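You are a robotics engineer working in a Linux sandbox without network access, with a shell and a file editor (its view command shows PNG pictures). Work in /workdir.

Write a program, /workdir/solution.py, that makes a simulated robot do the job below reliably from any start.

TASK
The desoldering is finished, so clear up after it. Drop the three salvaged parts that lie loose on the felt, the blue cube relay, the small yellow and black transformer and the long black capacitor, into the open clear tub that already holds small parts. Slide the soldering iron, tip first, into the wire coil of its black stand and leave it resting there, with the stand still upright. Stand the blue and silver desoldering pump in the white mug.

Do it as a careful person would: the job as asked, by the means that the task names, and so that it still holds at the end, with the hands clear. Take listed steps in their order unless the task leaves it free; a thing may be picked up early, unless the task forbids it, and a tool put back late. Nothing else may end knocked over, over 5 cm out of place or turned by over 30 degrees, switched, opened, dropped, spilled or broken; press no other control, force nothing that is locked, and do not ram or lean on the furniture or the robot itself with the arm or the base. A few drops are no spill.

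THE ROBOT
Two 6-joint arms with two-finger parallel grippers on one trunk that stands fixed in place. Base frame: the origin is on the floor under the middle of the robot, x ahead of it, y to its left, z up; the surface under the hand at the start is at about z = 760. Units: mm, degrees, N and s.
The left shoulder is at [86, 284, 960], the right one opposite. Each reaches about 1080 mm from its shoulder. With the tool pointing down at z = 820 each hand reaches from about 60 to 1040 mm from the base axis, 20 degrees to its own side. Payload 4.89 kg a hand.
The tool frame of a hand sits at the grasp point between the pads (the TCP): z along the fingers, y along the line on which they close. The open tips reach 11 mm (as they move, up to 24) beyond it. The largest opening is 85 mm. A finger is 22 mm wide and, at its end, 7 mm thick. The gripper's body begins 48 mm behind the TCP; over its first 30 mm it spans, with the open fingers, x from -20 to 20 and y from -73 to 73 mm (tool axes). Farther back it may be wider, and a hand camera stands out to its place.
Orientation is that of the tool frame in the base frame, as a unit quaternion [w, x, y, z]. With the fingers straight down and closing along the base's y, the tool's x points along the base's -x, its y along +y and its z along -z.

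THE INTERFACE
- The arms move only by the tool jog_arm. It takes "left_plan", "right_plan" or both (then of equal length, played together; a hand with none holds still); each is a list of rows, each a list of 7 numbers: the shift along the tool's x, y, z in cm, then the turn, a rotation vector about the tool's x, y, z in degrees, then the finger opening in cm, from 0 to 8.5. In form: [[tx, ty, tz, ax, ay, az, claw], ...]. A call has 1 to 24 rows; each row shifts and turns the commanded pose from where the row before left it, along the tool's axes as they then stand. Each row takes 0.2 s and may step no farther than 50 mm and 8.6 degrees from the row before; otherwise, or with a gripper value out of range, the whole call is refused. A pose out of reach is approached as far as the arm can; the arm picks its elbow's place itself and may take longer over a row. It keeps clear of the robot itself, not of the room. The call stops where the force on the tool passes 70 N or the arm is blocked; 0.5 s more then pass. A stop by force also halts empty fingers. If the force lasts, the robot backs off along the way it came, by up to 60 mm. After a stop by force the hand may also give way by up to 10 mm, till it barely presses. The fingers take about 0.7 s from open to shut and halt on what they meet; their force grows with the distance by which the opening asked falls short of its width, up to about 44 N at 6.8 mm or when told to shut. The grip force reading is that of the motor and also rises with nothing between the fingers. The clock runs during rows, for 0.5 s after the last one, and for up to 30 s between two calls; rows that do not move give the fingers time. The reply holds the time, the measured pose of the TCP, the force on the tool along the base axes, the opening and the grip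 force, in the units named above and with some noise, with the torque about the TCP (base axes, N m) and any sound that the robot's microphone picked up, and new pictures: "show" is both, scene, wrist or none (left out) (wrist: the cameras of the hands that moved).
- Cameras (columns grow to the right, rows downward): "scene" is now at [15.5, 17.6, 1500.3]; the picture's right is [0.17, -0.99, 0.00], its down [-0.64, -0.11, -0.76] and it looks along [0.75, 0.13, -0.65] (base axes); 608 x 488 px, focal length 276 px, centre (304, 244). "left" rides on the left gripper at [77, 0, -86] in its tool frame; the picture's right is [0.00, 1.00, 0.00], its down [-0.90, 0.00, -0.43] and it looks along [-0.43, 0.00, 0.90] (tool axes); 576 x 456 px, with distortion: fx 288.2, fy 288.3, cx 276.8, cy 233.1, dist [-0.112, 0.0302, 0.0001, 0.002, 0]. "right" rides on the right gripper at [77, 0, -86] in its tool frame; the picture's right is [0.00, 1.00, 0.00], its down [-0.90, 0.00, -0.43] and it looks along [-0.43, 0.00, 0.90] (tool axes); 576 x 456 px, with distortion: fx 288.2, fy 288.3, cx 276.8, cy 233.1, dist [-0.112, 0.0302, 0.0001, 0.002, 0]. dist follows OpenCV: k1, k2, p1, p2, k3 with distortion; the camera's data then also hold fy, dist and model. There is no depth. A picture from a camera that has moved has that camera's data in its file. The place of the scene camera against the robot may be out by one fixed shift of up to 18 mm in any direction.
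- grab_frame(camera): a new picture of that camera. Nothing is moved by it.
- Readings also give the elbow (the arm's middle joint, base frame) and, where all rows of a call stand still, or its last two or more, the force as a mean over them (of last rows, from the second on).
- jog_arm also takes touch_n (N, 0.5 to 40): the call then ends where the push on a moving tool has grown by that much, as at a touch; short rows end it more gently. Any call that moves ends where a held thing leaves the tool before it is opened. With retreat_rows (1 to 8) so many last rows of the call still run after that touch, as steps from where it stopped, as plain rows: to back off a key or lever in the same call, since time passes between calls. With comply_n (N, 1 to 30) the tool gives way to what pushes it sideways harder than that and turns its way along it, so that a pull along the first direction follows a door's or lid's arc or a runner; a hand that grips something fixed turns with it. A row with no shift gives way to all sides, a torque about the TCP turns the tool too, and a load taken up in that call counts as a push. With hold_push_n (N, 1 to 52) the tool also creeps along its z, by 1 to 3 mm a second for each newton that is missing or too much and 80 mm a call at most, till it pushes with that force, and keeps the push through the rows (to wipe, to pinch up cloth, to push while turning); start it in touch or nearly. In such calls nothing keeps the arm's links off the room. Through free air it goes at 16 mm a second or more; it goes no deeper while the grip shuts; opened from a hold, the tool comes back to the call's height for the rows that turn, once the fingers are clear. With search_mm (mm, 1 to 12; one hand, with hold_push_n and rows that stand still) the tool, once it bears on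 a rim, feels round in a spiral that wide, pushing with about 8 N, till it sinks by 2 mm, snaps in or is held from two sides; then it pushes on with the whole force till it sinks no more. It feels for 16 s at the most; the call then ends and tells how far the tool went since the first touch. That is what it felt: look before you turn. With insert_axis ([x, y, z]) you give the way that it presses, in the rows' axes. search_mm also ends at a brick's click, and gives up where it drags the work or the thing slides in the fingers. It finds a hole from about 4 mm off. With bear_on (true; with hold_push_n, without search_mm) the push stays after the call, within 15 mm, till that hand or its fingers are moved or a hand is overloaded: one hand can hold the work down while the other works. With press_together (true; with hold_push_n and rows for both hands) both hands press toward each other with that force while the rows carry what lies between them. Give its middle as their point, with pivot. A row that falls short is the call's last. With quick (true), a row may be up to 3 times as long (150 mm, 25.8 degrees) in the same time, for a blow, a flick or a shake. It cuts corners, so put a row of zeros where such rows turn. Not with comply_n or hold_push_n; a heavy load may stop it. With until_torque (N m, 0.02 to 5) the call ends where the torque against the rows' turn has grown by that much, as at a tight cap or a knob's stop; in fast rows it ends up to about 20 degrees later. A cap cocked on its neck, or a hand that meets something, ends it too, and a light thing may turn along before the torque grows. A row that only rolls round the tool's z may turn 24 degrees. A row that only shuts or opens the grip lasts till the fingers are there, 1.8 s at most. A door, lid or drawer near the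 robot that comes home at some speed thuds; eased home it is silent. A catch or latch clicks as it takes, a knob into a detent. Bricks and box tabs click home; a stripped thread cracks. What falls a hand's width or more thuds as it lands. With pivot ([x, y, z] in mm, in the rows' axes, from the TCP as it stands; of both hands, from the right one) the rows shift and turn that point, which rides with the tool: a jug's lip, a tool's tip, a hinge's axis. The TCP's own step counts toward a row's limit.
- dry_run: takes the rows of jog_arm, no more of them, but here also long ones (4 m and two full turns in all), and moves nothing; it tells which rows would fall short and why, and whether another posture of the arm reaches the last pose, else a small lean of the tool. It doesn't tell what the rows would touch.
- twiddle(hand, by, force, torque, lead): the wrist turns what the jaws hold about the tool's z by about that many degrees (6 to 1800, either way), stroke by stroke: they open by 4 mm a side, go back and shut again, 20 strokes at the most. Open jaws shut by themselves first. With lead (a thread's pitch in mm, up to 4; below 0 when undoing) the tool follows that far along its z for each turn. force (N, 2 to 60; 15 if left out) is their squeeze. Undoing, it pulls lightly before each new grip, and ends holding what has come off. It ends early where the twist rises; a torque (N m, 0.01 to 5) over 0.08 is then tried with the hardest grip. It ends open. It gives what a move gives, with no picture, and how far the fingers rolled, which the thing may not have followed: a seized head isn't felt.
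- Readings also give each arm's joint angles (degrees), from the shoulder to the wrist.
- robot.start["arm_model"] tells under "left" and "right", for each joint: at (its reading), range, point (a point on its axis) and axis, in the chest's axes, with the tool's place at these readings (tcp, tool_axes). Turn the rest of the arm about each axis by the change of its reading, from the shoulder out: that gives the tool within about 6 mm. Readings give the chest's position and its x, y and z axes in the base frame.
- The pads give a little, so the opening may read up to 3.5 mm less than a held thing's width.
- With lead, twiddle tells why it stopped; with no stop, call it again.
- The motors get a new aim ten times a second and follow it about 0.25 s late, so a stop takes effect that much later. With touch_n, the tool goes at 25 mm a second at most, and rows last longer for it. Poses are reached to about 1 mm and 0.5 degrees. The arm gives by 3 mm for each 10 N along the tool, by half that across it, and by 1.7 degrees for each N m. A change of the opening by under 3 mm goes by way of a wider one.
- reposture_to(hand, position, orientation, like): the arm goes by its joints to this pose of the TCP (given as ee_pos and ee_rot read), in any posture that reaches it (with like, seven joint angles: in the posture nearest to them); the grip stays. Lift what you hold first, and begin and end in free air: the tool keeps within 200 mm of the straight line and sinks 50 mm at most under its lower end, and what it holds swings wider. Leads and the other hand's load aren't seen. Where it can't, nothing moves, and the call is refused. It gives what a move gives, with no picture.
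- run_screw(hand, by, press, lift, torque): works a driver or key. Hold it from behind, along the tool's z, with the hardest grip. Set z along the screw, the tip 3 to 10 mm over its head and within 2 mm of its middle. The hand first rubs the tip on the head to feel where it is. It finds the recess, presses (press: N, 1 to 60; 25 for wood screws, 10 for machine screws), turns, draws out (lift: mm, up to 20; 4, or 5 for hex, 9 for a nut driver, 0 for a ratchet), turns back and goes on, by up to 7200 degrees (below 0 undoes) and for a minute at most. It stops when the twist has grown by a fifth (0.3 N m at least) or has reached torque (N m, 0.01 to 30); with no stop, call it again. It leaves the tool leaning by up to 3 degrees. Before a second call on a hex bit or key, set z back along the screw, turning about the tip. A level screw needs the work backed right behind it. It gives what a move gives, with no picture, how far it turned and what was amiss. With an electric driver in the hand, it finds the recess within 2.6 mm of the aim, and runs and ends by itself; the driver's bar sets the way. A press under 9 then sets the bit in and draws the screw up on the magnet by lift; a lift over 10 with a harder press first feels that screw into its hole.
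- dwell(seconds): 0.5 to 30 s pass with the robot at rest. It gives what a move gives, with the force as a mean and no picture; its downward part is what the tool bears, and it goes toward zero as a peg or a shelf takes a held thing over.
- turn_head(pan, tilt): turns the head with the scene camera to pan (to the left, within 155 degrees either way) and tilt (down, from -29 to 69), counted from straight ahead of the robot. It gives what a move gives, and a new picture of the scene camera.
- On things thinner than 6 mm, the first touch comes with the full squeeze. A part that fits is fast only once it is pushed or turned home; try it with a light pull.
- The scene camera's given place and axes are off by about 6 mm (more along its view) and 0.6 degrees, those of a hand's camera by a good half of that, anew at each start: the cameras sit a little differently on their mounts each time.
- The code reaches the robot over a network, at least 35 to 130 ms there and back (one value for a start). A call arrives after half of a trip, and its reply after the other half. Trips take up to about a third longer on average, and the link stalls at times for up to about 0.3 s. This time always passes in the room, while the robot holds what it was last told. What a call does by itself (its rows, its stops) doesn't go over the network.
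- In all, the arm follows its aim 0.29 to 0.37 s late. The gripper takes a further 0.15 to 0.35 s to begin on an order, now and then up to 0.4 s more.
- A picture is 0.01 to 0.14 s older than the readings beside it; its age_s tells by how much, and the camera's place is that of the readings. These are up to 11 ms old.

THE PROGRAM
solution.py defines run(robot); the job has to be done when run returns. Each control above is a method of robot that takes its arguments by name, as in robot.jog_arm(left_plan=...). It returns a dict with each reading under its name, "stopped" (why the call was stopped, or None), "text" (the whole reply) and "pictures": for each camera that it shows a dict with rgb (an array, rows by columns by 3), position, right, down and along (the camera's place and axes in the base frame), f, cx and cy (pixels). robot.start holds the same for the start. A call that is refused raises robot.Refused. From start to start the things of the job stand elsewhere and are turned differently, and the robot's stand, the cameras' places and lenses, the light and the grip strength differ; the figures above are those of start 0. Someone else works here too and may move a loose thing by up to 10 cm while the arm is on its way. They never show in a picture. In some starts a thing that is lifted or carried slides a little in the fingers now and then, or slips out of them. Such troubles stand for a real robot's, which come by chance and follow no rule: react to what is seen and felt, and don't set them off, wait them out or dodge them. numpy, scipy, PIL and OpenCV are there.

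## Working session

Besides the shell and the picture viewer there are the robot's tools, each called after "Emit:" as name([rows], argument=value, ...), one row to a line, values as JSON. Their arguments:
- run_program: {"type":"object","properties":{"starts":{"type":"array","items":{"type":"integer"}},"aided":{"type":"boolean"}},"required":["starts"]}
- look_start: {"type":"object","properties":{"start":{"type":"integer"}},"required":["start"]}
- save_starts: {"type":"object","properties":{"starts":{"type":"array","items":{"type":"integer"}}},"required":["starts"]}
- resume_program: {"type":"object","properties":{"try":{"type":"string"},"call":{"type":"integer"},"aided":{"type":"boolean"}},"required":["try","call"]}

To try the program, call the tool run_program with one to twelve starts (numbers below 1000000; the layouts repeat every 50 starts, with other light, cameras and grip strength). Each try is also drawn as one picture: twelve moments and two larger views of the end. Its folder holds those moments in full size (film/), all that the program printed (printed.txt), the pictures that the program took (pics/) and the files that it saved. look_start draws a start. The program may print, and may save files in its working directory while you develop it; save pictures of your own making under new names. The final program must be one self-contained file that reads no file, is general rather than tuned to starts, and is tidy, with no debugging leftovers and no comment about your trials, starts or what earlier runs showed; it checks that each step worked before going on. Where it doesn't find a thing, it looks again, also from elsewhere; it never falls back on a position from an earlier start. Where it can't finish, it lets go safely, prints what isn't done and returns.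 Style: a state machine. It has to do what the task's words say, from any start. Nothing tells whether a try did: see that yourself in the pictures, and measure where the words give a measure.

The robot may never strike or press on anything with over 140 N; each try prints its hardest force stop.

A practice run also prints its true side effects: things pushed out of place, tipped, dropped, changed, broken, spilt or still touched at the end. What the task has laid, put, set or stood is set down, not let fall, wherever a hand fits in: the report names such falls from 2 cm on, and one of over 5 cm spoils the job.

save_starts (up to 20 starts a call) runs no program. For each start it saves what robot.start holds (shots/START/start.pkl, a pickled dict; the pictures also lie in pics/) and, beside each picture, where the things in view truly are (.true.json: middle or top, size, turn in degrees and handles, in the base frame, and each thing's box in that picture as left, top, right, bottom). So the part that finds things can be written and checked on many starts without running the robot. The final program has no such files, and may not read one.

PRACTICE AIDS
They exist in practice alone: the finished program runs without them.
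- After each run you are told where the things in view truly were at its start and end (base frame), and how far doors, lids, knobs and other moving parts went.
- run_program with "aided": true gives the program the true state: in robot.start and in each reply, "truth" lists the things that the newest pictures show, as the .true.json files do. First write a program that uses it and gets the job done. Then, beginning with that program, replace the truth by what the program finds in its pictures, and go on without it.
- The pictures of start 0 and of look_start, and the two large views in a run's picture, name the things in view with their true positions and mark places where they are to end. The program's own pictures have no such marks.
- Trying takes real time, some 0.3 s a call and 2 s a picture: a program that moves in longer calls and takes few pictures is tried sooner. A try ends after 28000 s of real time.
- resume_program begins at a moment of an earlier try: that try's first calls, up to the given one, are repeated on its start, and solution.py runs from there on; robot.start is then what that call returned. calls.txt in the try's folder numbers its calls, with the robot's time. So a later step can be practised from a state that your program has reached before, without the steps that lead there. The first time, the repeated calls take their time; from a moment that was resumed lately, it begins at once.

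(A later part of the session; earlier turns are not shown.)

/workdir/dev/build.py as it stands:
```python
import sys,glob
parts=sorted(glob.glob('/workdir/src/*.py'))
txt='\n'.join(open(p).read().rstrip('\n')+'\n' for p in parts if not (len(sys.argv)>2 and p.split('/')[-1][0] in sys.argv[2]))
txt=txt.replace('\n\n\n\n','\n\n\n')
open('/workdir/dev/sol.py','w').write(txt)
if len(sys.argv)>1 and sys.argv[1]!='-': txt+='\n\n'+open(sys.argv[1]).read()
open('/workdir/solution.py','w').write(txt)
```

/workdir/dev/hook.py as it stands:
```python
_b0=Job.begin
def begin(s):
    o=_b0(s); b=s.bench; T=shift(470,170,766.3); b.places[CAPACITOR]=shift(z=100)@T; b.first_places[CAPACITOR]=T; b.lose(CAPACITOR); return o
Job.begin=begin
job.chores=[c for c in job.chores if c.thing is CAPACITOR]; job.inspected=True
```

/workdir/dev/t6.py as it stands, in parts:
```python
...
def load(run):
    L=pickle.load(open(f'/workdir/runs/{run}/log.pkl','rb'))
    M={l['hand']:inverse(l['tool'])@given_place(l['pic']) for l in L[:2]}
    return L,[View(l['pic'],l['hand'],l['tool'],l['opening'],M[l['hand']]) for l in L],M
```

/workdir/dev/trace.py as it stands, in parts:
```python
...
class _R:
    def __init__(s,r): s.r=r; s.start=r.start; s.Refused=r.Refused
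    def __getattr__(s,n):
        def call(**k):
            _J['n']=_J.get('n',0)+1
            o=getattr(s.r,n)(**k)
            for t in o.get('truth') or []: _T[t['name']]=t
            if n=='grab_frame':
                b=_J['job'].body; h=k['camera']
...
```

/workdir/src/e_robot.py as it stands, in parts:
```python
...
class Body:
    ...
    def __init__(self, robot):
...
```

```bash
cd /workdir && python - <<'E'
p='dev/trace.py'; s=open(p).read()
s=s.replace("""    def __init__(s,r): s.r=r; s.start=r.start; s.Refused=r.Refused
""","""    def __init__(s,r):
        s.r=r; s.start=dict(r.start); s.Refused=r.Refused; pics=dict(s.start.get('pictures') or {})
        for c in ('scene','left','right'):
            if c not in pics: pics[c]=r.grab_frame(camera=c)['pictures'][c]
        s.start['pictures']=pics
        if 'arm_model' not in s.start: s.start['arm_model']=pickle.load(open('/workdir/shots/30/start.pkl','rb'))['arm_model']
""")
open(p,'w').write(s)
E
python dev/build.py dev/trace.py; ls shots | head -50; cat src/e_robot.py
```

```text
0
1
10
11
12
13
14
15
16
17
18
19
2
20
21
22
23
24
25
26
27
28
29
3
30
31
32
33
34
35
36
37
38
39
4
40
41
42
43
44
45
46
47
48
49
5
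6
7
8
9

# ---------------------------------------------------------------- moving and looking

PARK = {hand: shift(380, 400 * SIDE[hand], HIGH) @ downward(180) for hand in HANDS}
TRUNK = np.vstack([beads((0, 0, 1300), (0, 0, 1560), 130, 4)]
                  + [beads((30, y, 700), (30, y, 1180), 165, 7) for y in (-70, 70)])
SWING = np.array([1, 1, 1, 2, 2, 3])  # Degrees of each joint that move the hand about equally far.


class Body:
    """The robot, with moves that are checked against the room."""
    MARGIN, HINDRANCE, TUG = 12.0, 6.0, 2.5
    ALOFT = 135.0  # Above all loose things, wherever they may have been put.
    SWAY = 0.2  # How far a load may swivel in the fingers, for each mm from the grip.

    def __init__(self, robot):
        self.robot, self.state = robot, robot.start
        self.arms = {hand: Arm(hand) for hand in HANDS}
        self.claw = {hand: 85.0 for hand in HANDS}
        self.load = {hand: NOTHING for hand in HANDS}
        self.cord_ends = {hand: NOTHING for hand in HANDS}
        self.reserved = {hand: [] for hand in HANDS}
        self.mounts = {hand: inverse(self.tool(hand)) @ given_place(robot.start['pictures'][hand]) for hand in HANDS}
        self.came = {hand: [] for hand in HANDS}
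        self.room = Room()

    def tool(self, hand):
        w, x, y, z = self.state[hand + '_ee_rot']
        return pose(self.state[hand + '_ee_pos'], Rotation.from_quat([x, y, z, w]).as_matrix())

    def joints(self, hand):
        return np.delete(np.array(self.state[hand + '_joint angles'], float), 2)

    def width(self, hand):
        return self.state[hand + '_width']

    def hindered(self, hand):
        return np.linalg.norm(self.state[hand + '_contact_force']) > self.HINDRANCE

    def view(self, hand, picture):
        return View(picture, hand, self.tool(hand), self.width(hand), self.mounts[hand])

    def look(self, hand):
        return self.view(hand, self.robot.grab_frame(camera=hand)['pictures'][hand])

    def balls(self, hand, q, extra):
        """The balls of the links and those given in the tool frame, for rows of joint angles."""
        T, links = self.arms[hand].forward(q)
        centres = extra[:, :3] @ T[:, :3, :3].transpose(0, 2, 1) + T[:, None, :3, 3]
        return links, np.dstack([centres, np.broadcast_to(extra[:, 3], centres.shape[:2])])

    def taken_by(self, hand, parked):
        """Balls, with room to spare, for an arm where it is or parks, and where it is about to go."""
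        arm = self.arms[hand]
        q = np.array([arm.joints(PARK[hand]) if parked else self.joints(hand), *map(arm.joints, self.reserved[hand])])
        opening = max(self.width(hand), 45.0)
        links, front = self.balls(hand, q, np.vstack([hand_balls(opening), finger_balls(opening)]))
        cords = [hanging(moved(T, self.cord_ends[hand])) for T in (self.tool(hand), *self.reserved[hand][:2])]
        return np.vstack([*links, *front, moved(self.tool(hand), self.load[hand]), *cords]) + (0, 0, 0, 18)

    def clearance(self, hand, q, opening=None, load=None, ignore=None, pads=True, parked=False):
        """For rows of joint angles, the free space around each ball of the arm, the hand and its load."""
        opening = self.width(hand) if opening is None else opening
        extra = [hand_balls(opening), self.load[hand] if load is None else load]
        links, front = self.balls(hand, q, np.vstack(extra + [finger_balls(opening)] * pads))
        rest = self.taken_by(OTHER[hand], parked)
        space = [self.room.clearance(links, rest) - 8, links[:, 10:, 2] - links[:, 10:, 3] - TABLE - 30,
                 self.room.clearance(front, np.vstack([rest, TRUNK]), ignore), front[..., 2] - front[..., 3] - TABLE]
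        camera = front[:, len(extra[0]) - 2:, None]
        space.append((np.linalg.norm(camera[..., :3] - links[:, None, 10:25, :3], axis=-1)
                      - camera[..., 3] - links[:, None, 10:25, 3]).min(-1))
        space += [links[:, -4:-3, 0] - 200, nearness(links[:, 20:], TRUNK)]
        return np.concatenate(space, 1)

    def judge(self, hand, poses, **how):
        """The clearance at each of these tool poses; far below zero where one is out of reach."""
        arm = self.arms[hand]
        q = arm.joints(np.asarray(poses))
        result = np.full(len(q), -999.0)
        reached = np.flatnonzero(arm.slack(q) > 0)
        for some in np.array_split(reached, len(reached) // 80 + 1):
            if len(some):
                result[some] = self.clearance(hand, q[some], **how).min(1)
        return result

    def rank(self, hand, costs, poses, least, count=1, **how):
        """The best (cost, index) of these rows of tool poses; tight room, tight joints and a long way cost more."""
        costs, poses, arm = np.asarray(costs, float), np.asarray(poses), self.arms[hand]
        q = arm.joints(poses)
        slack = arm.slack(q).min(1)
        way = np.abs((q[:, 0] - self.joints(hand)) / SWING).max(1)
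        costs = costs + np.maximum(14 - slack, 0) + way / 10
        order, best = [k for k in np.argsort(costs) if slack[k] > 2], []
        for first in range(0, len(order), 60):
            some = order[first:first + 60]
            if len(best) == count and best[-1][0] <= costs[some[0]]:
                break
            room = self.judge(hand, poses[some].reshape(-1, 4, 4), **how).reshape(len(some), -1).min(1)
            extra = np.interp(room - least, (0, 6, 15), (170, 18, 0))
            best += [(costs[k] + e, k) for k, e, r in zip(some, extra, room) if r >= least]
            best = sorted(best)[:count]
        return best

    def route(self, hand, goal, start=None, detours=500, load=None, **how):
        """A way to a tool pose, as straight legs of joint angles, or None. It is narrow only where its ends are."""
        arm, here = self.arms[hand], self.tool(hand) if start is None else start
        ends = np.array([arm.joints(here), arm.joints(goal)])
        if np.isnan(ends).any():
            return None
        load = self.load[hand] if load is None else load
        how['load'] = load + np.outer(np.linalg.norm(load[:, :3], axis=1), (0, 0, 0, self.SWAY))
        first, last = self.clearance(hand, ends, **how) - 1.0
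        balls = np.vstack([hand_balls(85), finger_balls(self.width(hand)), how['load']])
        aloft = [max(TABLE + self.ALOFT - lowest(moved(T, balls)), 0) for T in (here, goal)]
        rises = box((0, 40, 100, 180), (0, 40, 100, 180))
        rises = rises[np.argsort(rises.sum(1), kind='stable')]
        vias = [[arm.joints(shift(z=h) @ T) for h, T in zip(rise, (here, goal)) if h]
                for rise in (*rises + aloft, *rises)] + [self.came[hand][:0:-1], self.came[hand][::-1]]
        random = np.random.default_rng(int(self.state['time_s']))
        for spread in np.linspace(8, 45, detours):
            middles = [ends[0] + t * (ends[1] - ends[0]) for t in ((0.5,), (0.2, 0.8))[random.integers(2)]]
            jump = random.normal(0, spread, 6) * (0.6, 0.6, 0.6, 1, 1, 0.5) - (0, spread / 2, 0, 0, 0, 0)
            vias.append([np.clip(m + jump, arm.LOW, arm.HIGH) for m in middles])
        for widening, via in itertools.product((1.5, 0.0), vias):
            stops = np.array([ends[0], *via, ends[1]])
            if np.isnan(stops).any():
                continue
            legs = [np.linspace(a, b, int(np.abs((b - a) / SWING).max()) + 2) for a, b in zip(stops, stops[1:])]
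            q = np.vstack(legs)
            gone = widening * np.arange(len(q))[:, None]
            needed = np.minimum(self.MARGIN, np.minimum(first + gone, last + gone[::-1]))
            if all((self.clearance(hand, q[::k], **how) >= needed[::k]).all() for k in (8, 1)):
                return legs
        return None

    def jog(self, hand, poses, **options):
        """One call, with a row from each of these poses to the next. Returns why it stopped, or None."""
        rows = []
        for A, B in zip(poses, poses[1:]):
            D = inverse(A) @ B
            spin = Rotation.from_matrix(D[:3, :3]).as_rotvec(degrees=True)
            rows.append([float(v) for v in (*D[:3, 3] / 10, *spin, self.claw[hand] / 10)])
        self.state = self.robot.jog_arm(**{hand + '_plan': rows}, **options)
        return self.state['stopped']

    def follow(self, hand, poses, step, **options):
        """Jog through these poses, `step` mm a row at most. Returns why it stopped, or None."""
        stops = [poses[0]]
        for T, following in zip(poses[1:], list(poses[2:]) + [None]):
            distance, angle = (np.inf, 0) if following is None else gap(stops[-1], following)
            if distance > step or angle > min(8.0, step / 4):
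                stops += list(between(stops[-1], T, step * 1.001, 8.01)[1:])
        for rows in np.array_split(np.arange(len(stops) - 1), (len(stops) - 2) // 24 + 1):
            stopped = self.jog(hand, stops[rows[0]:rows[-1] + 2], **options)
            distance, angle = gap(self.tool(hand), stops[rows[-1] + 1])
            if stopped or self.hindered(hand) or distance > 8 or angle > 3:
                return stopped or f'the {hand} hand was held back'
        return None

    def slide(self, hand, goal, step=15.0, **options):
        """Go straight to a pose. Returns why the move stopped, or None."""
        return self.follow(hand, [self.tool(hand), goal], step, **options)

    def settle(self, hand, goal, step=15.0):
        """Take out what is left between the tool and a pose close by."""
        distance, angle = gap(self.tool(hand), goal)
        if distance > 0.8 or angle > 0.4:
            self.slide(hand, goal, step)

    def travel(self, hand, goal, step=36.0):
        """Go to a pose by a free way, slowly where that is narrow, and by a new way if the arm falls short."""
        feel = dict(touch_n=self.TUG) if len(self.cord_ends[hand]) else {}
        for _ in range(3):
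            legs = self.route(hand, goal)
            if legs is None:
                raise Trouble(f'no free way for the {hand} hand')
            self.came[hand] = [q[0] for q in legs]
            for q in legs:
                pace = min(step, 20.0) if self.clearance(hand, q).min() < 22 else step
                stopped = self.follow(hand, self.arms[hand].forward(q)[0], pace, **feel)
                if stopped:
                    break
            tugged = feel and self.state['stopped'] and self.width(hand) > 10
            if tugged or self.hindered(hand):
                self.retrace(hand, np.vstack(legs))
                raise (Snag if feel else Trouble)(stopped)
            if not stopped or self.state['stopped']:
                break
        if stopped:
            raise Trouble(stopped)

    def retrace(self, hand, q):
        """Something pushes or pulls at the hand: go back along the rows of joint angles that led here."""
        reached = np.argmin(np.abs((q - self.joints(hand)) / SWING).max(1))
        self.follow(hand, [self.tool(hand), *self.arms[hand].forward(q[reached::-1])[0]], 20.0)

    def visit(self, hand, poses, step=36.0, **how):
        """Travel to the first of these poses to which there is a free way. False if there is none."""
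        for T in poses:
            if self.route(hand, T, **how):
                self.travel(hand, T, step)
                return True
        return False

    def soar(self, hand, T, height):
        """Go over a pose, as near to this height as the arm's reach and the room allow."""
        offsets = box((0, -60, -120), [0], TABLE + height - T[2, 3] - np.arange(0, 150, 30))
        poses = np.array([shift(*offset) @ T for offset in offsets])
        best = self.rank(hand, -offsets @ (0.25, 0, 0.5), poses[:, None], 12, 4)
        self.visit(hand, [poses[k] for _, k in best], 24, detours=0)

    def set_claw(self, hand, opening):
        self.claw[hand] = float(np.clip(opening, 0, 85))
        self.state = self.robot.jog_arm(**{hand + '_plan': [[0] * 6 + [self.claw[hand] / 10]] * 2})

    def park(self, hand):
        if gap(self.tool(hand), PARK[hand])[0] > 10:
            self.travel(hand, PARK[hand])

    def gaze(self, hand, point, sights, distance):
        """Aim a camera at a point, as near to one of these lines of sight as the room allows. False if it can't."""
        offset = np.array([20.0, 0.0, distance])
        eye = self.mounts[hand][:3, 3]
        if not len(self.load[hand]) and self.claw[hand] < 85 and self.judge(hand, [self.tool(hand)], opening=85.0) > 5:
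            self.set_claw(hand, 85)
        turns = np.array([downward(*angles) for angles in itertools.product(
            range(0, 360, 30), range(-45, 46, 15), range(-45, 46, 15))])
        off = np.degrees(np.arccos(np.clip(turns[:, :3, :3] @ unit(offset - eye) @ unit(sights).T, -1, 1))).min(1)
        poses = np.array([shift(*point) @ R @ shift(*-offset) for R in turns[off < 40]])
        ray = beads(eye, offset - 70 * unit(offset - eye), -15, 12)
        best = self.rank(hand, off[off < 40], poses[:, None], 12, 4, load=np.vstack([self.load[hand], ray]))
        return self.visit(hand, [poses[k] for _, k in best])
```

```bash
cd /workdir && cat src/h_job.py
```

```text
# ---------------------------------------------------------------- the state machine

class Job:
    """Each state is a method that does one step, checks it and returns the next state.

    The job:     begin -> choose -> (a chore -> choose) ... -> inspect -> choose -> finish
    A chore:     overlook -> approach -> grasp -> carry -> align -> lower -> release -> verify
    The iron:    ... grasp -> hoist -> carry -> align -> lower -> find_bore -> press_home -> ease -> release ...
    Making way:  overlook -> approach -> grasp -> set_aside -> set_down
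    A setback:   [back_out ->] recover -> relocate [-> unhook], set_down, choose or finish
    """
    HOVER, TRIES = 85.0, 7
    TIGHTEST = -5.0  # The room's model has more than this to spare; it is used up only as a last resort.

    def __init__(self, robot):
        self.body = Body(robot)
        self.bench = Bench(self.body)
        self.chores = [PartChore(RELAY, 16.0, (0, 90, 180, 270), (0, -8, 8, -16, 16), 0),
                       PartChore(TRANSFORMER, 15.0, (0, 90, 180, 270), (0, -8, 8), 120),
                       PartChore(CAPACITOR, 12.5, (0, 180), (0, -8, 8), 240), IronChore(), PumpChore()]
        self.done, self.setbacks, self.inspected = set(), collections.Counter(), False
        self.ways_made = collections.Counter()
        self.chore, self.hand, self.watchers, self.failed_grips = self.chores[0], 'left', [], []
        self.grip = self.hold = self.seat = self.way_out = self.trouble = None

    def run(self):
        state = self.begin
        while state:
            try:
                state = state()
            except Exception as trouble:  # Whatever went wrong, the robot must not stop with a thing in its hand.
                print(f'{state.__name__}: {trouble}')
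                self.trouble, state = trouble, None if state == self.finish else self.recover

    # -- planning

    def best_seat(self, hand, hold):
        """The best (cost, tool pose, way out) at the target for a thing held like this, or None."""
        chore, place = self.chore, self.bench.places[self.chore.target]
        seats = chore.seats(place, hold)
        poses = [chore.passage(T, out, place) for _, T, out in seats]
        best = self.body.rank(hand, [seat[0] for seat in seats], poses, self.TIGHTEST,
                              opening=chore.width + chore.loosen, load=NOTHING, ignore=chore.thing, parked=True)
        return next(((cost, *seats[k][1:]) for cost, k in best), None)

    def entrance(self):
        """Choose the seat for the thing in the hand, and return the tool pose before it."""
        seat = self.best_seat(self.hand, self.hold)
        if not seat:
            raise Trouble(f'no room at the {self.chore.target.name}')
        _, self.seat, self.way_out = seat
        return self.drawn(self.seat, self.chore.stops[0])

    def best_grip(self, inertia=0):
        """The best (hand, tool pose) for taking the thing, with its target in mind. A new plan costs `inertia`."""
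        chore = self.chore
        place = self.bench.places[chore.thing]
        costs, grips = zip(*chore.grips(place))
        costs = costs + 80 * self.bench.clutter(chore.thing, grips, chore.width, chore.opening)
        for failed in self.failed_grips:
            costs += [15 * (sum(gap(G, failed)) < 20) for G in grips]
        poses = [[G @ shift(z=-self.HOVER), G, shift(z=chore.lift) @ G] for G in grips]
        options, how = [], dict(opening=chore.opening, ignore=chore.thing, parked=True)
        for hand in HANDS:
            extra = np.array([inertia * (hand != self.hand or gap(G, self.body.tool(hand))[1] > 20) for G in grips])
            extra = extra + max(-SIDE[hand] * place[1, 3] - 150, 0) / 20
            for cost, k in self.body.rank(hand, costs + extra, poses, self.TIGHTEST, chore.choices, pads=False, **how):
                seat = self.best_seat(hand, inverse(grips[k]) @ place)
                if seat:
                    options.append((cost + seat[0], hand, k, shift(*chore.stops[0] * seat[2]) @ seat[1]))
        options.sort(key=lambda option: option[0])
        for detours, (_, hand, k, goal) in itertools.product((0, 300), options):
            load = moved(inverse(grips[k]) @ place, chore.thing.balls)
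            if self.body.route(hand, goal, poses[k][2], detours, load=load, **how):
                return hand, grips[k]
        raise Trouble(f'no room to take the {chore.thing.name}')

    def make_way(self, views):
        """Put the laying aside of a long tool before the present chore, if it needs that. Returns whether it does."""
        bench, thing, made = self.bench, self.chore.thing, self.ways_made[self.chore.thing]
        loose = set(bench.places) - {chore.thing for chore in self.done}
        if thing is IRON and made < 1 and PUMP in loose & bench.sure and bench.on_cord(PUMP):
            aside = PumpAside(thing)
        elif thing in PARTS and made < 2 and IRON in loose and bench.at_cord(thing, views):
            aside = IronAside(thing)
        else:
            return False
        self.ways_made[thing] += 1
        self.chores.insert(self.chores.index(self.chore), aside)
        return True

    # -- what is in the hand

    def holding(self):
        return self.hold is not None and self.body.width(self.hand) > self.chore.narrowest

    def check_hold(self):
        if not self.holding():
            raise Trouble(f'the {self.chore.thing.name} is not in the hand')

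    def set_hold(self, hold):
        self.hold = hold
        body, thing = self.body, self.chore.thing
        for carried, balls in ((body.load, thing.balls), (body.cord_ends, thing.cord_ends)):
            carried[self.hand] = NOTHING if hold is None else moved(hold, balls)

    def measure_hold(self, views):
        """Take from the pictures how a long tool lies in the fingers now; a thin grip is off its axis."""
        chore = self.chore
        views = [view.without(self.bench.places[chore.target], chore.target.solids) for view in views]
        off = (chore.width - self.body.width(self.hand)) / 2
        offsets = (-off, off) if off > 2 else [0]
        self.set_hold(chore.thing.in_fingers(views, self.body.tool(self.hand), self.hold, offsets))

    def let_go(self):
        """Open the fingers just clear of the thing, and remember where it left them."""
        body, hand = self.body, self.hand
        if self.hold is not None:
            self.bench.places[self.chore.thing] = body.tool(hand) @ self.hold
        self.set_hold(None)
        body.set_claw(hand, max(body.width(hand), self.chore.width) + self.chore.loosen)

    def lay_down(self):
        """Lower the thing until it bears on something, and leave it there."""
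        body, hand = self.body, self.hand
        height = lowest(moved(body.tool(hand), body.load[hand])) - TABLE
        body.slide(hand, shift(z=-height - 4) @ body.tool(hand), 4, touch_n=3)
        self.let_go()
        body.slide(hand, body.tool(hand) @ shift(z=-60))

    def short(self):
        """How far the tool is from the seat, along the way in."""
        return dot(self.body.tool(self.hand)[:3, 3] - self.seat[:3, 3], self.way_out)

    def drawn(self, T, short):
        """A tool pose, slid along the way in until it is this far from the seat."""
        return shift(*(short - dot(T[:3, 3] - self.seat[:3, 3], self.way_out)) * self.way_out) @ T

    def press(self, poses):
        """Push a long tool lightly along itself, through these poses at its present depth. Returns how far it sank."""
        body, hand, before = self.body, self.hand, self.short()
        poses = shift(*before * self.way_out) @ np.array(poses)
        body.jog(hand, [*between(body.tool(hand), poses[0], angle=8), *poses[1:]], hold_push_n=2.0,
                 insert_axis=(-self.hold[:3, 0]).tolist())
        self.check_hold()
        return before - self.short()

    # -- checks by eye

    def watch(self):
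        """New views from the watching cameras, without the fingers that work."""
        body, hand = self.body, self.hand
        fingers = finger_solids(body.width(hand))
        return [body.look(watcher).without(body.tool(hand), fingers) for watcher in self.watchers]

    def line_up(self, stop, play):
        """Look at the target and the thing, and correct until they are in line. False if that takes a new plan."""
        body, chore, hand = self.body, self.chore, self.hand
        for _ in range(4):
            views = self.watch()
            self.check_hold()
            if isinstance(chore, RodChore):
                self.measure_hold(views)
            views = [view.without(body.tool(hand) @ self.hold, chore.thing.solids) for view in views]
            in_view = chore.target.showing(views, self.bench.places[chore.target])
            if in_view and not self.bench.update(chore.target, views):
                return False
            _, self.seat, self.way_out = min(chore.seats(self.bench.places[chore.target], self.hold),
                                             key=lambda seat: sum(gap(seat[1], self.seat)))
            goal = self.drawn(self.seat, stop)
            distance, angle = gap(body.tool(hand), goal)
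            if distance > play or angle > 15:
                return False
            body.settle(hand, goal)
            if distance < 5 and angle < 3 or chore.target is TUB:
                return True
        return False

    def resting(self, views):
        """Whether the views show the target upright, and the thing in it or else gone from the felt."""
        chore, thing = self.chore, self.chore.thing
        if not self.bench.update(chore.target, views):
            return False
        place = self.bench.places[chore.target]
        if chore.target is TUB:
            return not self.bench.search(thing, views, around(place[:3, 3], 200), strictness=1.5)
        expected = max(chore.rests(place), key=lambda T: thing.quality(views, T, alone=False))
        T = thing.fit_free(views, expected)
        if thing.quality(views, T, alone=False) < 0.45 or gap(T, expected)[0] > 25:
            return False
        self.bench.note(thing, T)
        return True

    def confirmed(self):
        """Whether the thing is seen to rest in its target, from one side or another."""
        return any(map(self.resting, self.bench.glances(self.chore.target, [self.hand, OTHER[self.hand]])))

    # -- states

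    def begin(self):
        for hand in HANDS:
            T = self.body.tool(hand)
            self.body.slide(hand, shift(z=max(HIGH - T[2, 3], 1)) @ T, 36)
        self.bench.survey()
        return self.choose

    def choose(self):
        if not self.bench.views:
            return self.begin
        left = [c for c in self.chores if c not in self.done and self.setbacks[c] < self.TRIES]
        if not left:
            return self.finish if self.inspected else self.inspect
        self.chore = left[0]
        return self.overlook if {self.chore.thing, self.chore.target} <= self.bench.sure else self.relocate

    def overlook(self):
        """Look down on the thing's place, to see that nothing has been put in the hand's way."""
        self.hand, _ = self.best_grip()
        self.bench.review(next(self.bench.glances(self.chore.thing, [self.hand]), []))
        return self.approach

    def approach(self):
        """Hover over the thing, and follow it until the view from there agrees with the plan."""
        body, chore = self.body, self.chore
        for looks in range(6):
            hand, self.grip = self.best_grip(inertia=5 * looks ** 2)
            hover = self.grip @ shift(z=-self.HOVER)
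            distance, angle = gap(body.tool(hand), hover)
            if looks and hand == self.hand and distance < 25 and angle < 25:
                body.slide(hand, hover)
                return self.grasp
            self.hand = hand
            body.park(OTHER[hand])
            body.set_claw(hand, chore.opening)
            body.travel(hand, hover)
            views = [self.bench.look(hand)]
            self.bench.review(views)
            if not self.bench.update(chore.thing, views):
                raise Trouble(f'the {chore.thing.name} is no longer there')
            if self.make_way(views):
                return self.choose
        raise Trouble(f'the {chore.thing.name} does not stay in one place')

    def grasp(self):
        """Close in by eye. What the fingertips meet in the last millimetres lies flat, and they close above it."""
        body, chore, hand = self.body, self.chore, self.hand
        place = self.bench.places[chore.thing]
        hold = inverse(self.grip) @ place
        for height, options in ((32, {}), (0, dict(step=5, touch_n=4))):
            goal = place @ inverse(hold) @ shift(z=-height)
            met = body.slide(hand, goal, **options)
            if met and gap(body.tool(hand), goal)[0] > 6:
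                raise Trouble(f'the fingers met something on the way to the {chore.thing.name}')
            seen = self.bench.nearby(chore.thing, body.look(hand), place)
            if seen is not None:
                place = seen if gap(seen, place)[1] < 5 else pose(seen[:3, 3], place[:3, :3])  # No room to turn here.
            elif height:
                raise Trouble(f'the {chore.thing.name} has moved')
        body.settle(hand, shift(z=chore.step_over if met else 0) @ place @ inverse(hold))
        body.set_claw(hand, 0)
        if not chore.narrowest < body.width(hand) < chore.width + 8:
            raise Trouble(f'the fingers did not close on the {chore.thing.name}')
        self.set_hold(inverse(body.tool(hand)) @ place)
        self.bench.take(chore.thing)
        if body.slide(hand, shift(z=chore.lift) @ body.tool(hand)):
            raise Trouble(f'the {chore.thing.name} did not come up')
        self.check_hold()
        return self.set_aside if isinstance(chore, Aside) else self.hoist if chore.thing is IRON else self.carry

    def set_aside(self):
        self.chores.remove(self.chore)
        self.bench.places[self.chore.thing] = self.bench.aside(self.chore.thing, self.chore.cause)
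        return self.set_down

    def hoist(self):
        """Cross the bench high up, so that the cord passes over the small things and does not sweep them along."""
        for T, height in ((self.body.tool(self.hand), 440), (self.entrance(), 380)):
            self.body.soar(self.hand, T, height)
            self.check_hold()
        return self.carry

    def unhook(self):
        """A loop of the cord may hang round something under the bench's edge: draw it off along that edge."""
        T, spot = self.body.tool(self.hand), self.bench.cord_return()
        if spot is not None:
            self.body.soar(self.hand, pose(spot, T[:3, :3]), 260)
            self.check_hold()
        return self.hoist

    def carry(self):
        """Bring the thing before its target."""
        self.body.park(OTHER[self.hand])
        self.body.travel(self.hand, self.entrance(), 24)
        self.check_hold()
        return self.align

    def align(self):
        """Have the free hand watch a long tool from the side, and line the thing up before its target."""
        body, chore, hand = self.body, self.chore, self.hand
        self.watchers = [hand]
        if isinstance(chore, RodChore):
            across, point = self.seat[:3, 1], (body.tool(hand) @ self.hold)[:3, 3] - 20 * self.way_out
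            body.reserved[hand] = chore.passage(self.seat, self.way_out, self.bench.places[chore.target])
            sides, all_round = np.array([across, -across]) - 0.7 * UP, ring(1, -0.8, 12)
            if any(body.gaze(OTHER[hand], point, sights, distance)
                   for sights, distance in ((sides, 170), (sides, 240), (all_round, 300), (all_round, 390))):
                self.watchers.append(OTHER[hand])
            body.reserved[hand] = []
        if not self.line_up(chore.stops[0], 25):
            raise Trouble(f'the {chore.thing.name} is not in line with the {chore.target.name}')
        return self.lower

    def lower(self):
        """Go in, looking again on the way where the fit is close, and the last bit by feel."""
        body, chore, hand = self.body, self.chore, self.hand
        for stop in chore.stops[1:]:
            if body.slide(hand, self.drawn(self.seat, stop), 5, touch_n=3) or not self.line_up(stop, 9):
                return self.back_out
        body.slide(hand, self.drawn(self.seat, 14), 5, touch_n=3)
        met = body.slide(hand, self.drawn(self.seat, -chore.beyond), 1.2, touch_n=chore.touch)
        self.check_hold()
        if not chore.arrived(self.short(), met):
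            return self.back_out
        return self.find_bore if chore.target is STAND else self.release

    def find_bore(self):
        """Press the iron on the collar, and stroke it over that until its grip sinks in."""
        coil, face = self.bench.places[STAND] @ COIL, -2.0
        for stroke in [[shift()] * 10, *self.chore.strokes()]:
            self.press([about(coil, move) @ self.seat for move in stroke])
            if self.short() < face - 1.5:
                self.press([self.drawn(self.body.tool(self.hand), 0)] * 10)
            face = max(face, min(self.short(), 0))
            if self.short() < face - 4:
                break
        return self.press_home if self.short() < 4 else self.back_out

    def press_home(self):
        """Push the iron on. Where it wedges, rolling it one way frees it, and the other way only turns the stand."""
        body, chore, hand = self.body, self.chore, self.hand
        way = 1 if (inverse(self.seat @ self.hold) @ body.tool(hand) @ self.hold)[2, 1] < 0 else -1
        rolls = chore.rolls(way, self.short())
        while rolls:
            roll = rolls.pop(0)
            sunk = self.press([self.drawn(body.tool(hand), 0) @ about(self.hold, turn(x=roll))] * 9)
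            if self.short() < -chore.HOME - 10:
                return self.back_out
            if sunk > 1.5:
                way = np.sign(roll) or way
                rolls = chore.rolls(way, self.short())
            elif self.short() < 2 - chore.HOME:
                break
        return self.ease

    def ease(self):
        """Let the iron's rear end sink to where it will rest."""
        body, hand = self.body, self.hand
        body.slide(hand, self.chore.eased(body.tool(hand), self.bench.places[STAND], -self.short()), 2)
        return self.release

    def back_out(self):
        self.check_hold()
        self.body.slide(self.hand, self.drawn(self.body.tool(self.hand), self.chore.stops[0]), 5)
        raise Trouble(f'the {self.chore.thing.name} did not come to bear in the {self.chore.target.name}')

    def release(self):
        body, chore, hand = self.body, self.chore, self.hand
        self.let_go()
        if isinstance(chore, RodChore):
            body.room.put(chore.thing, self.bench.places[chore.thing])
        if body.slide(hand, chore.retreat(body.tool(hand), self.way_out)):
            raise Trouble(f'the hand did not come clear of the {chore.thing.name}')
        return self.verify

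    def verify(self):
        """Look at the thing in its target. A hand beside the iron rises clear of the cord before it turns."""
        views = self.watch()
        if self.chore.thing is IRON:
            self.body.park(OTHER[self.hand])
            self.body.soar(self.hand, self.body.tool(self.hand), 400)
        if not self.resting(views) and not self.confirmed():
            raise Trouble(f'the {self.chore.thing.name} is not seen in the {self.chore.target.name}')
        self.done.add(self.chore)
        return self.choose

    def recover(self):
        """Count the setback. Go on with what is in the hand, or free the hand and doubt the thing's place."""
        body, chore, hand = self.body, self.chore, self.hand
        self.setbacks[chore] += 1
        body.reserved[hand] = []
        self.failed_grips += [self.grip] if self.grip is not None else []
        if self.setbacks[chore] > self.TRIES + 2:
            return self.finish
        if self.holding():
            self.bench.sure.discard(chore.target)
            afresh = self.setbacks[chore] % 4 == 0 or self.setbacks[chore] >= self.TRIES
            return self.set_down if afresh or isinstance(chore, Aside) else self.relocate
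        self.let_go()
        if body.judge(hand, [body.tool(hand)])[0] < 40:
            body.slide(hand, body.tool(hand) @ shift(z=-60))
        self.bench.lose(chore.thing)
        return self.choose

    def relocate(self):
        """Look again for whichever of the thing and its target is in doubt."""
        chore, bench, hands = self.chore, self.bench, [self.hand, OTHER[self.hand]]
        bench.locate(chore.target, hands[::-1] if self.holding() else hands)
        if self.holding():
            return self.unhook if isinstance(self.trouble, Snag) else self.carry
        if chore.thing in bench.places and chore.over_target(bench.places) and self.confirmed():
            self.done.add(chore)
            return self.choose
        bench.locate(chore.thing, hands)
        return self.overlook

    def set_down(self):
        """Put the thing at its place on the felt, or below the hand if there is no way there."""
        self.body.park(OTHER[self.hand])
        self.body.visit(self.hand, [shift(z=50) @ self.bench.places[self.chore.thing] @ inverse(self.hold)], 24)
        self.lay_down()
        self.bench.update(self.chore.thing, [self.bench.look(self.hand)])
        return self.choose

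    def inspect(self):
        """A last look at the long tools, which later work may have disturbed."""
        self.inspected = True
        for self.chore in [c for c in self.chores if c in self.done and isinstance(c, RodChore)]:
            if not self.confirmed():
                self.done.remove(self.chore)
                self.bench.sure.discard(self.chore.thing)
        return self.choose

    def finish(self):
        for chore in self.chores:
            if chore not in self.done:
                print('Not done:', chore.text)
        if self.holding():
            self.lay_down()
        for hand in HANDS:
            self.body.park(hand)
        return None


def run(robot):
    Job(robot).run()
```

```bash
cd /workdir && cat src/f_bench.py src/g_chores.py
```

```text
class Bench:
    """Where the things were last known to be, and the looking that finds them."""

    def __init__(self, body):
        self.body, self.places, self.first_places, self.sure, self.lost = body, {}, {}, set(), set()
        self.views, self.stand_views, self.recent, self.sweeps = [], [], collections.deque(maxlen=8), 0

    def note(self, model, T, views=()):
        """The thing is at T; these views showed it to have come there."""
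        if model is STAND and views:
            self.stand_views = STAND.showing(views, T)
        self.places[model] = T
        self.first_places.setdefault(model, T)
        self.sure.add(model)
        self.body.room.put(model, T)

    def take(self, model):
        """The thing has left its place in a hand."""
        self.sure.discard(model)
        self.lost.discard(model)
        self.body.room.take(model)

    def lose(self, model):
        """The thing may have fallen or been moved."""
        self.sure.discard(model)
        if model in PARTS and model in self.first_places:
            self.lost.add(model)

    def look(self, hand):
        self.recent.append(self.body.look(hand))
        return self.recent[-1]

    def survey(self):
        """Calibrate the cameras, map the bench and find the things: from above all that may stand there, then close."""
        body = self.body
        views = [body.look(hand) for hand in HANDS]
        for hand in HANDS:
            body.park(hand)
            views.append(body.look(hand))
        for hand, side in SIDE.items():
            for T in (shift(790, side * 190, HIGH) @ downward(side * -45, 18),
                      shift(480, side * 250, HIGH) @ downward(180, 8)):
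                body.travel(hand, T)
                views.append(body.look(hand))
            body.park(hand)
        body.room.carve(views)
        for hand, side in SIDE.items():
            for x, y, yaw, pitch in ((600, 60, -90, -10), (700, -20, 90, 15)):
                poses = np.array([shift(x - back, side * (y - over), 960 + up) @ downward(side * yaw, pitch)
                                  for up, over, back in box((0, 40, 80, 150), (0, 60, 120), (0, 80))])
                if body.visit(hand, poses[body.judge(hand, poses) > 25][:3]):
                    views.append(body.look(hand))
            body.park(hand)
        body.mounts = calibrate(views, body.mounts)
        body.room.carve(views)
        self.views = views
        for model in THINGS:
            self.search(model, views, BENCH)

    def sweep(self):
        """Close views all over the bench, each time from another side."""
        body, views = self.body, []
        self.sweeps += 1
        for hand in HANDS:
            body.park(OTHER[hand])
            for x, y in ((480, 100), (480, 360), (740, 360), (740, 100), (980, 100), (960, 360)):
                if body.gaze(hand, (x, SIDE[hand] * y, TABLE), [heading(140 * self.sweeps) - 3 * UP], 260):
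                    views.append(body.look(hand))
        return views

    def vacant(self, model, T):
        """Whether a thing at T is on the bench; a part or a vessel also neither in a vessel nor a piece of a tool."""
        point, edges = apply(T, model.middle)[:2], self.body.room.edges
        if model in PARTS or model in (TUB, MUG):
            others = (TUB, MUG, STAND, IRON, PUMP) if model in PARTS else (TUB, MUG)
            for other in self.sure.intersection(others) - {model}:
                balls = moved(self.places[other], other.footing)
                if (np.linalg.norm(balls[:, :2] - point, axis=1) < balls[:, 3] + getattr(model, 'radius', 3)).any():
                    return False
        return edges[1] - 10 < point[0] < edges[-1] + 10

    def likenesses(self, model):
        return [model, *FALLEN[model]] if model in self.lost else [model]

    def plausible(self, model, likeness, views, T):
        """Whether a thing may be at T. A mere likeness counts only where nothing else lay at the survey."""
        if likeness is not model and gap(T, self.first_places[model])[0] > 24:
            then, now = (likeness.quality(likeness.showing(some, T), T, alone=False) for some in (self.views, views))
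            if then > 0.4 * now:
                return False
        return self.vacant(model, T)

    def search(self, model, views, area, strictness=1.0):
        """Find a thing in an area (x0, x1, y0, y1). Returns whether the views show it there."""
        self.sure.discard(model)
        best = 1.0
        for likeness in self.likenesses(model) if views else ():
            quality, T = likeness.find(views, area, lambda T: self.plausible(model, likeness, views, T))
            quality /= likeness.least * (strictness if likeness is model else 1)
            if quality >= best:
                best = quality
                self.note(model, T, views)
        return model in self.sure

    def nearby(self, model, view, place):
        """Where a view shows a thing that has hardly moved from a place, or None."""
        for likeness in self.likenesses(model):
            quality, T = likeness.track([view], place)
            if quality >= likeness.least and gap(T, place)[0] < 6:
                return T
        return None

    def update(self, model, views):
        """Take a thing's place from new views, which may show it moved. Returns whether they show it."""
        place = self.places[model]
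        quality, T = model.track(views, place)
        if quality < 1.5 * model.least:
            return self.search(model, views, around(apply(place, model.middle), 130))
        if model is STAND and gap(T, place)[0] < 7:  # It has not moved, so the earlier views add their sides.
            T, views = STAND.fit(self.stand_views + STAND.showing(views, T), T), []
        self.note(model, T, views)
        return True

    def review(self, views):
        """Follow the things that stand on the bench, where these views clearly show one of them shifted."""
        for model in self.sure & {TUB, MUG, STAND}:
            place = self.places[model]
            if views and model.track(views, place)[0] < 1.5 * model.least:
                quality, T = model.find(views, around(place[:3, 3], 120), lambda T: self.vacant(model, T))
                if quality >= 1.5 * model.least and gap(T, place)[0] > 12 and gap(T, place)[1] < 60:
                    self.note(model, T, views)

    def glances(self, model, hands):
        """Ever more views of a thing's last place, from above and from the sides."""
        body, views = self.body, []
        point = np.r_[apply(self.places[model], model.middle)[:2], TABLE + 30]
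        for hand in hands:
            if not len(body.load[OTHER[hand]]):
                body.park(OTHER[hand])
            for sight in (-UP, heading(50) - 1.5 * UP, heading(-50) - 1.5 * UP):
                if body.gaze(hand, point, [sight], 310 if model is STAND else 240):
                    views.append(self.look(hand))
                    yield views

    def locate(self, model, hands):
        """Make sure of a thing: about its last place, then with free hands all over the bench."""
        if model not in self.sure and model in self.places:
            area = around(apply(self.places[model], model.middle), 200)
            any(self.search(model, views, area) for views in self.glances(model, hands))
        if model not in self.sure and not any(len(load) for load in self.body.load.values()):
            self.search(model, self.sweep(), BENCH)
        if model not in self.sure:
            raise Trouble(f'the {model.name} was not found')

    def share(self, colour, spots, without=None):
        """How much of a colour the nearest views show on the felt under these spots, with one thing left out."""
        spots = np.dstack([spots[..., :2], np.full(spots.shape[:2], TABLE + 3)])
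        covered, known = 0, 1e-9
        for view in (*self.views, *self.recent):
            view = view.without(self.places[without], without.solids) if without else view
            weight = view.sample(view.seen, spots) * (200 / np.linalg.norm(view.eye - spots[0, 0])) ** 4
            covered, known = covered + weight * view.sample(view.grade(colour), spots), known + weight
        return covered / known

    def clutter(self, model, grips, width, opening):
        """For each grip on a thing, the share of the felt under the fingers that something else covers."""
        ys = np.linspace(width / 2 + 5, opening / 2 + 9, 6)
        tips = box(np.linspace(-13, 13, 7), np.r_[ys, -ys], [finger_reach(opening)])
        covered = ramp(self.share('any', np.array([apply(G, tips) for G in grips])), 0.3, 0.7).mean(1)
        fingers = np.array([moved(G, finger_balls(opening)) for G in grips])
        return np.maximum(covered, ramp(nearness(fingers, self.body.room.known(model)).min(1), 4, 0) / 2)

    def on_cord(self, model):
        """Whether something black runs up to a long thing from both sides."""
        sides = np.array([box(np.arange(10, model.length), side * np.arange(17, 23), [0]) for side in (1, -1)])
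        return ((self.share('black', apply(self.places[model], sides), model) > 0.8).sum(1) > 5).all()

    def at_cord(self, part, views):
        """Whether the views show a cord so close to a part that the fingers would take it too."""
        point = apply(self.places[part], part.middle)
        for thing in self.sure:
            views = [view.without(self.places[thing], thing.solids) for view in views]
        return any((np.hypot(*(view.cords(around(point, 70)) - point)[:, :2].T) < 28).sum() > 40 for view in views)

    def cord_return(self):
        """A spot on the bench just past where the iron's cord came back over its edge, and the way there; or None."""
        end = moved(self.first_places[IRON], IRON.cord_ends)[0]
        inward, x = min(self.body.room.edges.items(), key=lambda edge: abs(edge[1] - end[0]))
        points = np.vstack([view.without(self.first_places[IRON], IRON.solids)
                            .cords((x - 60, x + 60, end[1] - 400, end[1] + 400)) for view in self.views])
        along = points[np.abs(points[:, 0] - x - 6 * inward) < 4, 1] - end[1]
        if not len(along):
            return None
        farthest = along[np.abs(along).argmax()]
        return np.array([x + 30 * inward, end[1] + farthest + 60 * np.sign(farthest), 0])

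    def aside(self, model, cause):
        """A pose on bare felt for a long thing, close to where it was, and away from the thing that it hinders."""
        offsets = np.vstack([ring(radius, count=16) for radius in (45, 60, 80, 110)])
        poses = [shift(*offset) @ self.places[model] for offset in offsets]
        area = box(np.arange(-15, model.length + 15, 3), np.arange(-30, 31, 3), [0])
        covered = ramp(self.share('any', np.array([apply(T, area) for T in poses]), model), 0.3, 0.7).mean(1)
        apart = np.linalg.norm([(T - self.places[cause])[:3, 3] for T in poses], axis=1)
        need = 2.0 if len(model.cord_ends) else 0.5  # A cord follows only part of the way.
        return poses[np.argmin(8000 * covered + np.linalg.norm(offsets, axis=1) - need * apart)]

# ---------------------------------------------------------------- the chores

def pinch(point, R, width, opening):
    """The tool pose, turned like R, that closes on a point with the fingertips just off the felt."""
    tips = TABLE + 2.0 + 11.0 * abs(R[2, 0]) + (opening / 2 + 6.0) * abs(R[2, 1])
    return shift(*point) @ R @ shift(z=(point[2] - tips) / -R[2, 2] - finger_reach(width))


class Chore:
    """One thing and its target. Each kind of chore gives these figures:

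    width, narrowest, opening, loosen: the fingers' gap on the thing, its least, the gap before it, the play after it
    choices, lift, step_over: how many grips to weigh, the first rise, the rise of fingertips that met something
    stops: the distances from the seat at which to look again on the way in
    beyond, touch, slack: how far past the seat to feel, with what force, and how far short of it will do
    spread: the distance from the target's middle within which the thing may lie in it
    """
    touch = 2.2

    def passage(self, seat, way_out, place):
        """The tool's poses before, at and after the seat in a target at `place`."""
        return [shift(*self.stops[0] * way_out) @ seat, seat, self.retreat(seat, way_out)]

    def arrived(self, short, met):
        """Whether the thing is in its target, this far short of the seat and having met something or not."""
        return short < self.slack

    def over_target(self, places):
        """Whether the thing was last known to be at or over its target."""
        offset = apply(places[self.thing], self.thing.middle) - places[self.target][:3, 3]
        return np.hypot(*offset[:2]) < self.spread


class PartChore(Chore):
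    """A loose part goes into the tub, to its own side of it if there is room."""
    target, spread, lift, loosen, step_over = TUB, 50.0, 60.0, 8.0, 3.0
    stops, slack, beyond, choices = (70.0,), 25.0, 0.0, 1

    def __init__(self, thing, width, turns, rolls, side):
        self.thing, self.text, self.turns, self.rolls = thing, f'the {thing.name} into the tub', turns, rolls
        self.width, self.narrowest, self.opening = width, width - 6, width + 16
        self.spots = ((0, 12 * heading(side)), (8, np.zeros(3)))
        self.leans = [((abs(pitch) + abs(roll)) / 3, downward(yaw, pitch, roll))
                      for yaw, pitch, roll in box(range(0, 360, 20), range(-36, 37, 12), (0, -12, 12, -24, 24))]

    def grips(self, T):
        """Pairs (cost, tool pose) for taking the thing where it lies."""
        point = apply(T, self.thing.middle)
        return [(max(pitch / 3, -pitch / 1.5) + abs(skew) + 1.5 * abs(roll),
                 pinch(point, downward(yaw_of(T) + yaw + skew, pitch, roll), self.width, self.opening))
                for yaw, skew, pitch, roll in box(self.turns, range(-30, 31, 10), range(-24, 49, 8), self.rolls)]

    def seats(self, place, hold):
        """Triples (cost, tool pose at the end, way out) for bringing the thing to a target at `place`."""
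        back = shift(*-apply(hold, self.thing.middle))
        return [(cost + extra + (height - 27) * 1.2,
                 shift(*place[:3, 3] + spot + height * UP + (62 - height) * R[:3, 2] * (1, 1, 0)) @ R @ back,
                 unit(UP - R[:3, 2]))
                for cost, R in self.leans for extra, spot in self.spots for height in (27, 36, 46)]

    def retreat(self, seat, way_out):
        return shift(*self.stops[0] * way_out) @ seat


class RodChore(Chore):
    """A long tool is taken from above, with the fingers slanted towards its front end."""
    opening, spread, lift, loosen, step_over, choices = 36.0, 160.0, 110.0, 20.0, 5.0, 20

    def grips(self, T):
        grips = []
        for cost, station, most in self.stations:
            point = apply(T, (station, 0, 0))
            grips += [(cost + (most - slant) / 3, pinch(point, downward(yaw_of(T) + 180, slant), self.width, 0))
                      for slant in range(most, -16, -12)]
            grips += [(cost + 14 + (most - slant) / 3, pinch(point, downward(yaw_of(T), -slant), self.width, 0))
                      for slant in (24, 12, 0, -12)]
        return grips

    def retreat(self, seat, way_out):
        return seat @ shift(z=-60)


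class IronChore(RodChore):
    """The iron's seat is where its grip meets the collar; from there it is worked home, up to its white ring."""
    thing, target, text = IRON, STAND, 'the soldering iron into its stand'
    width, narrowest, stations = 18.5, 14.0, ((0, 132, 42), (3, 120, 42), (3, 145, 42))
    DEPTH, HOME, SAG, TWIST = 68.0, 17.0, 8.0, 14.0
    stops, slack, beyond, touch = (DEPTH + 24, 24.0), 12.0, -1.5, 1.5

    def seats(self, place, hold):
        """The grip is a close fit, and slides in freely at these angles about its axis."""
        coil = place @ COIL
        return [(abs(roll) / 6, coil @ shift(-self.DEPTH) @ turn(x=roll) @ inverse(hold), coil[:3, 0])
                for roll in (-67.5, -22.5, 22.5, 67.5)]

    def passage(self, seat, way_out, place):
        home = shift(*-self.HOME * way_out) @ seat
        twisted = [about(place @ COIL, turn(x=angle)) @ seat for angle in (-self.TWIST, self.TWIST)]
        return super().passage(seat, way_out, place) + [home, self.eased(seat, place, 0), *twisted]

    def strokes(self):
        """Runs of moves in the coil's frame that feel for the bore, lane by lane and at several angles.

        They all go down the collar's face, because a stroke up it would push the stand along.
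        """
        lanes = sorted(box((0, self.TWIST, -self.TWIST), 0.9 * np.arange(-2, 3)),
                       key=lambda lane: abs(lane[0]) / 10 + abs(lane[1]))
        return [[shift(lift, side, top - down) @ turn(x=roll) for down in np.interp(range(8), (wait, 5), (0, 1.4))]
                for roll, side in lanes for top, lift, wait in ((2.4, 1, 2), (1.0, 0, 0), (-0.4, 0, 0))]

    def rolls(self, way, short):
        """Small turns about the iron's axis: none, then out to both sides and back, the wider the farther from home."""
        count = int(np.clip((self.HOME + short) / 4 + 1, 1, 3))
        return [0] + [4 * way] * count + [-4 * way] * (2 * count + 1) + [4 * way] * (count + 1)

    def eased(self, tool, place, sunk):
        """The iron has play in the coil, most of it short of home, and falling through it could tip the stand over."""
        sag, drop = (self.SAG, shift(1, 0, -2)) if sunk < 6 else (self.SAG / 2, shift(0.7, 0, -0.7))
        return about(place @ COIL @ shift(z=-10), drop @ turn(y=sag)) @ tool

    def rests(self, place):
        """Poses in which the thing may rest in a target at `place`."""
        return [place @ COIL @ shift(z=-sag / 4) @ turn(y=sag) @ shift(-self.DEPTH - sunk)
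                for sunk, sag in ((self.HOME, 2), (self.HOME / 2, 3), (0, self.SAG / 2), (0, self.SAG))]


class PumpChore(RodChore):
    """The pump is stood on its nozzle, close to leaning on the mug's rim."""
    thing, target, text = PUMP, MUG, 'the desoldering pump into the mug'
    width, narrowest, stations = 21.0, 6.0, ((0, 176, 54), (16, 121, 24))
    FLOOR, LEAN = 8.0, 12.0
    stops, slack, beyond = (112.0,), 12.0, 7.0

    def seats(self, place, hold):
        return [(abs(roll) / 6, place @ shift(z=self.FLOOR) @ turn(z=yaw) @ turn(y=self.LEAN - 90) @ turn(x=roll)
                 @ inverse(hold), UP) for yaw in range(0, 360, 15) for roll in (0, -40, 40)]

    def arrived(self, short, met):
        return met and short < self.slack

    def rests(self, place):
        """Poses in which the thing may rest in a target at `place`."""
        return [place @ turn(z=yaw) @ shift(24 - 87 * np.tan(np.radians(lean)), 0, self.FLOOR) @ turn(y=lean - 90)
                for lean in (12, 19, 26, 32) for yaw in range(0, 360, 12)]


class Aside:
    """A long tool is laid a little aside, because it or its cord hinders the taking of another thing."""

    def __init__(self, cause):
        self.cause, self.text = cause, f'the {self.thing.name} away from the {cause.name}'


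class PumpAside(Aside, PumpChore):
    """A pump that lies on the iron's cord would roll away as the cord rises."""


class IronAside(Aside, IronChore):
    """A cord that lies against a part would be carried off with it."""
    lift = 50.0
```

Emit:
resume_program(try="065_start424", call=106, aided=true)

```text
start 424: the program ran to its end; ended at 410 s after 74 calls; force stops 0; side effects: none; picture: runs/067_start424/film.png
truly, at the start (base frame, mm): small yellow transformer middle [570.0, 180.0, 768.0], turned -90.0 degrees; clear parts tub middle [689.0, 287.0, 788.0], turned -56.0 degrees; blue relay middle [664.0, 136.0, 767.0], turned 44.0 degrees; long black capacitor middle [470.0, 170.0, 766.0], turned -90.0 degrees; soldering iron middle [535.0, -255.0, 771.0], turned -94.0 degrees; iron stand coil top [696.0, -27.0, 803.0], turned -117.0 degrees; blue desoldering pump middle [529.0, 71.0, 770.0], turned -1.0 degrees; mug middle [871.0, 132.0, 807.0], turned -124.0 degrees; soldering iron stand middle [699.0, -42.0, 818.0], turned -117.0 degrees; black speaker cabinet middle [611.0, 528.0, 945.0], turned -90.0 degrees; rosin lump middle [568.0, 300.0, 764.0], turned -90.0 degrees; desoldering pump release button middle [524.0, 71.0, 784.0], slid to -0.0 (shut 0.0, open 3.0); black transistor middle [674.0, 310.0, 766.0], turned -6.0 degrees; pale yellow disc capacitor middle [705.0, 272.0, 776.0], turned -37.0 degrees; black capacitor middle [690.0, 316.0, 770.0], turned 69.0 degrees; desoldering pump plunger middle [565.0, 70.0, 774.0], slid to 45.0 (shut 0.0, open 48.0)
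truly, at the end (base frame, mm): small yellow transformer middle [720.0, 288.0, 774.0], turned 97.0 degrees; clear parts tub middle [689.0, 287.0, 788.0], turned -56.0 degrees; blue relay middle [681.0, 288.0, 771.0], turned 91.0 degrees; long black capacitor middle [686.0, 261.0, 781.0], turned -16.0 degrees; soldering iron middle [535.0, -255.0, 771.0], turned -94.0 degrees; iron stand coil top [696.0, -27.0, 803.0], turned -117.0 degrees; blue desoldering pump middle [529.0, 71.0, 770.0], turned -1.0 degrees; mug middle [871.0, 132.0, 807.0], turned -124.0 degrees; soldering iron stand middle [699.0, -42.0, 818.0], turned -117.0 degrees; black speaker cabinet middle [611.0, 528.0, 945.0], turned -90.0 degrees; penlight battery middle [450.0, -470.0, 767.0], turned -90.0 degrees; penlight battery middle [490.0, -470.0, 767.0], turned -82.0 degrees; soldering iron heat dial middle [531.0, -312.0, 780.0], turned to 150.0 degrees (shut 0.0, open 250.0)
truly, parts that move: desoldering pump release button slides from 0 (shut) to 3 (open) mm: -0 at the start, -0 to -0 on the way, -0 at the end; desoldering pump plunger slides from 0 (shut) to 48 (open) mm: 45 at the start, 45 to 45 on the way, 45 at the end; soldering iron heat dial turns from 0 (shut) to 250 (open) degrees: 150 at the start, 150 to 150 on the way, 150 at the end; brass wool slides from 0 (shut) to 14 (open) mm: -0 at the start, -0 to -0 on the way, -0 at the end; tweezers leg turns from 0 (shut) to 5 (open) degrees: -0 at the start, -0 to -0 on the way, -0 at the end
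```

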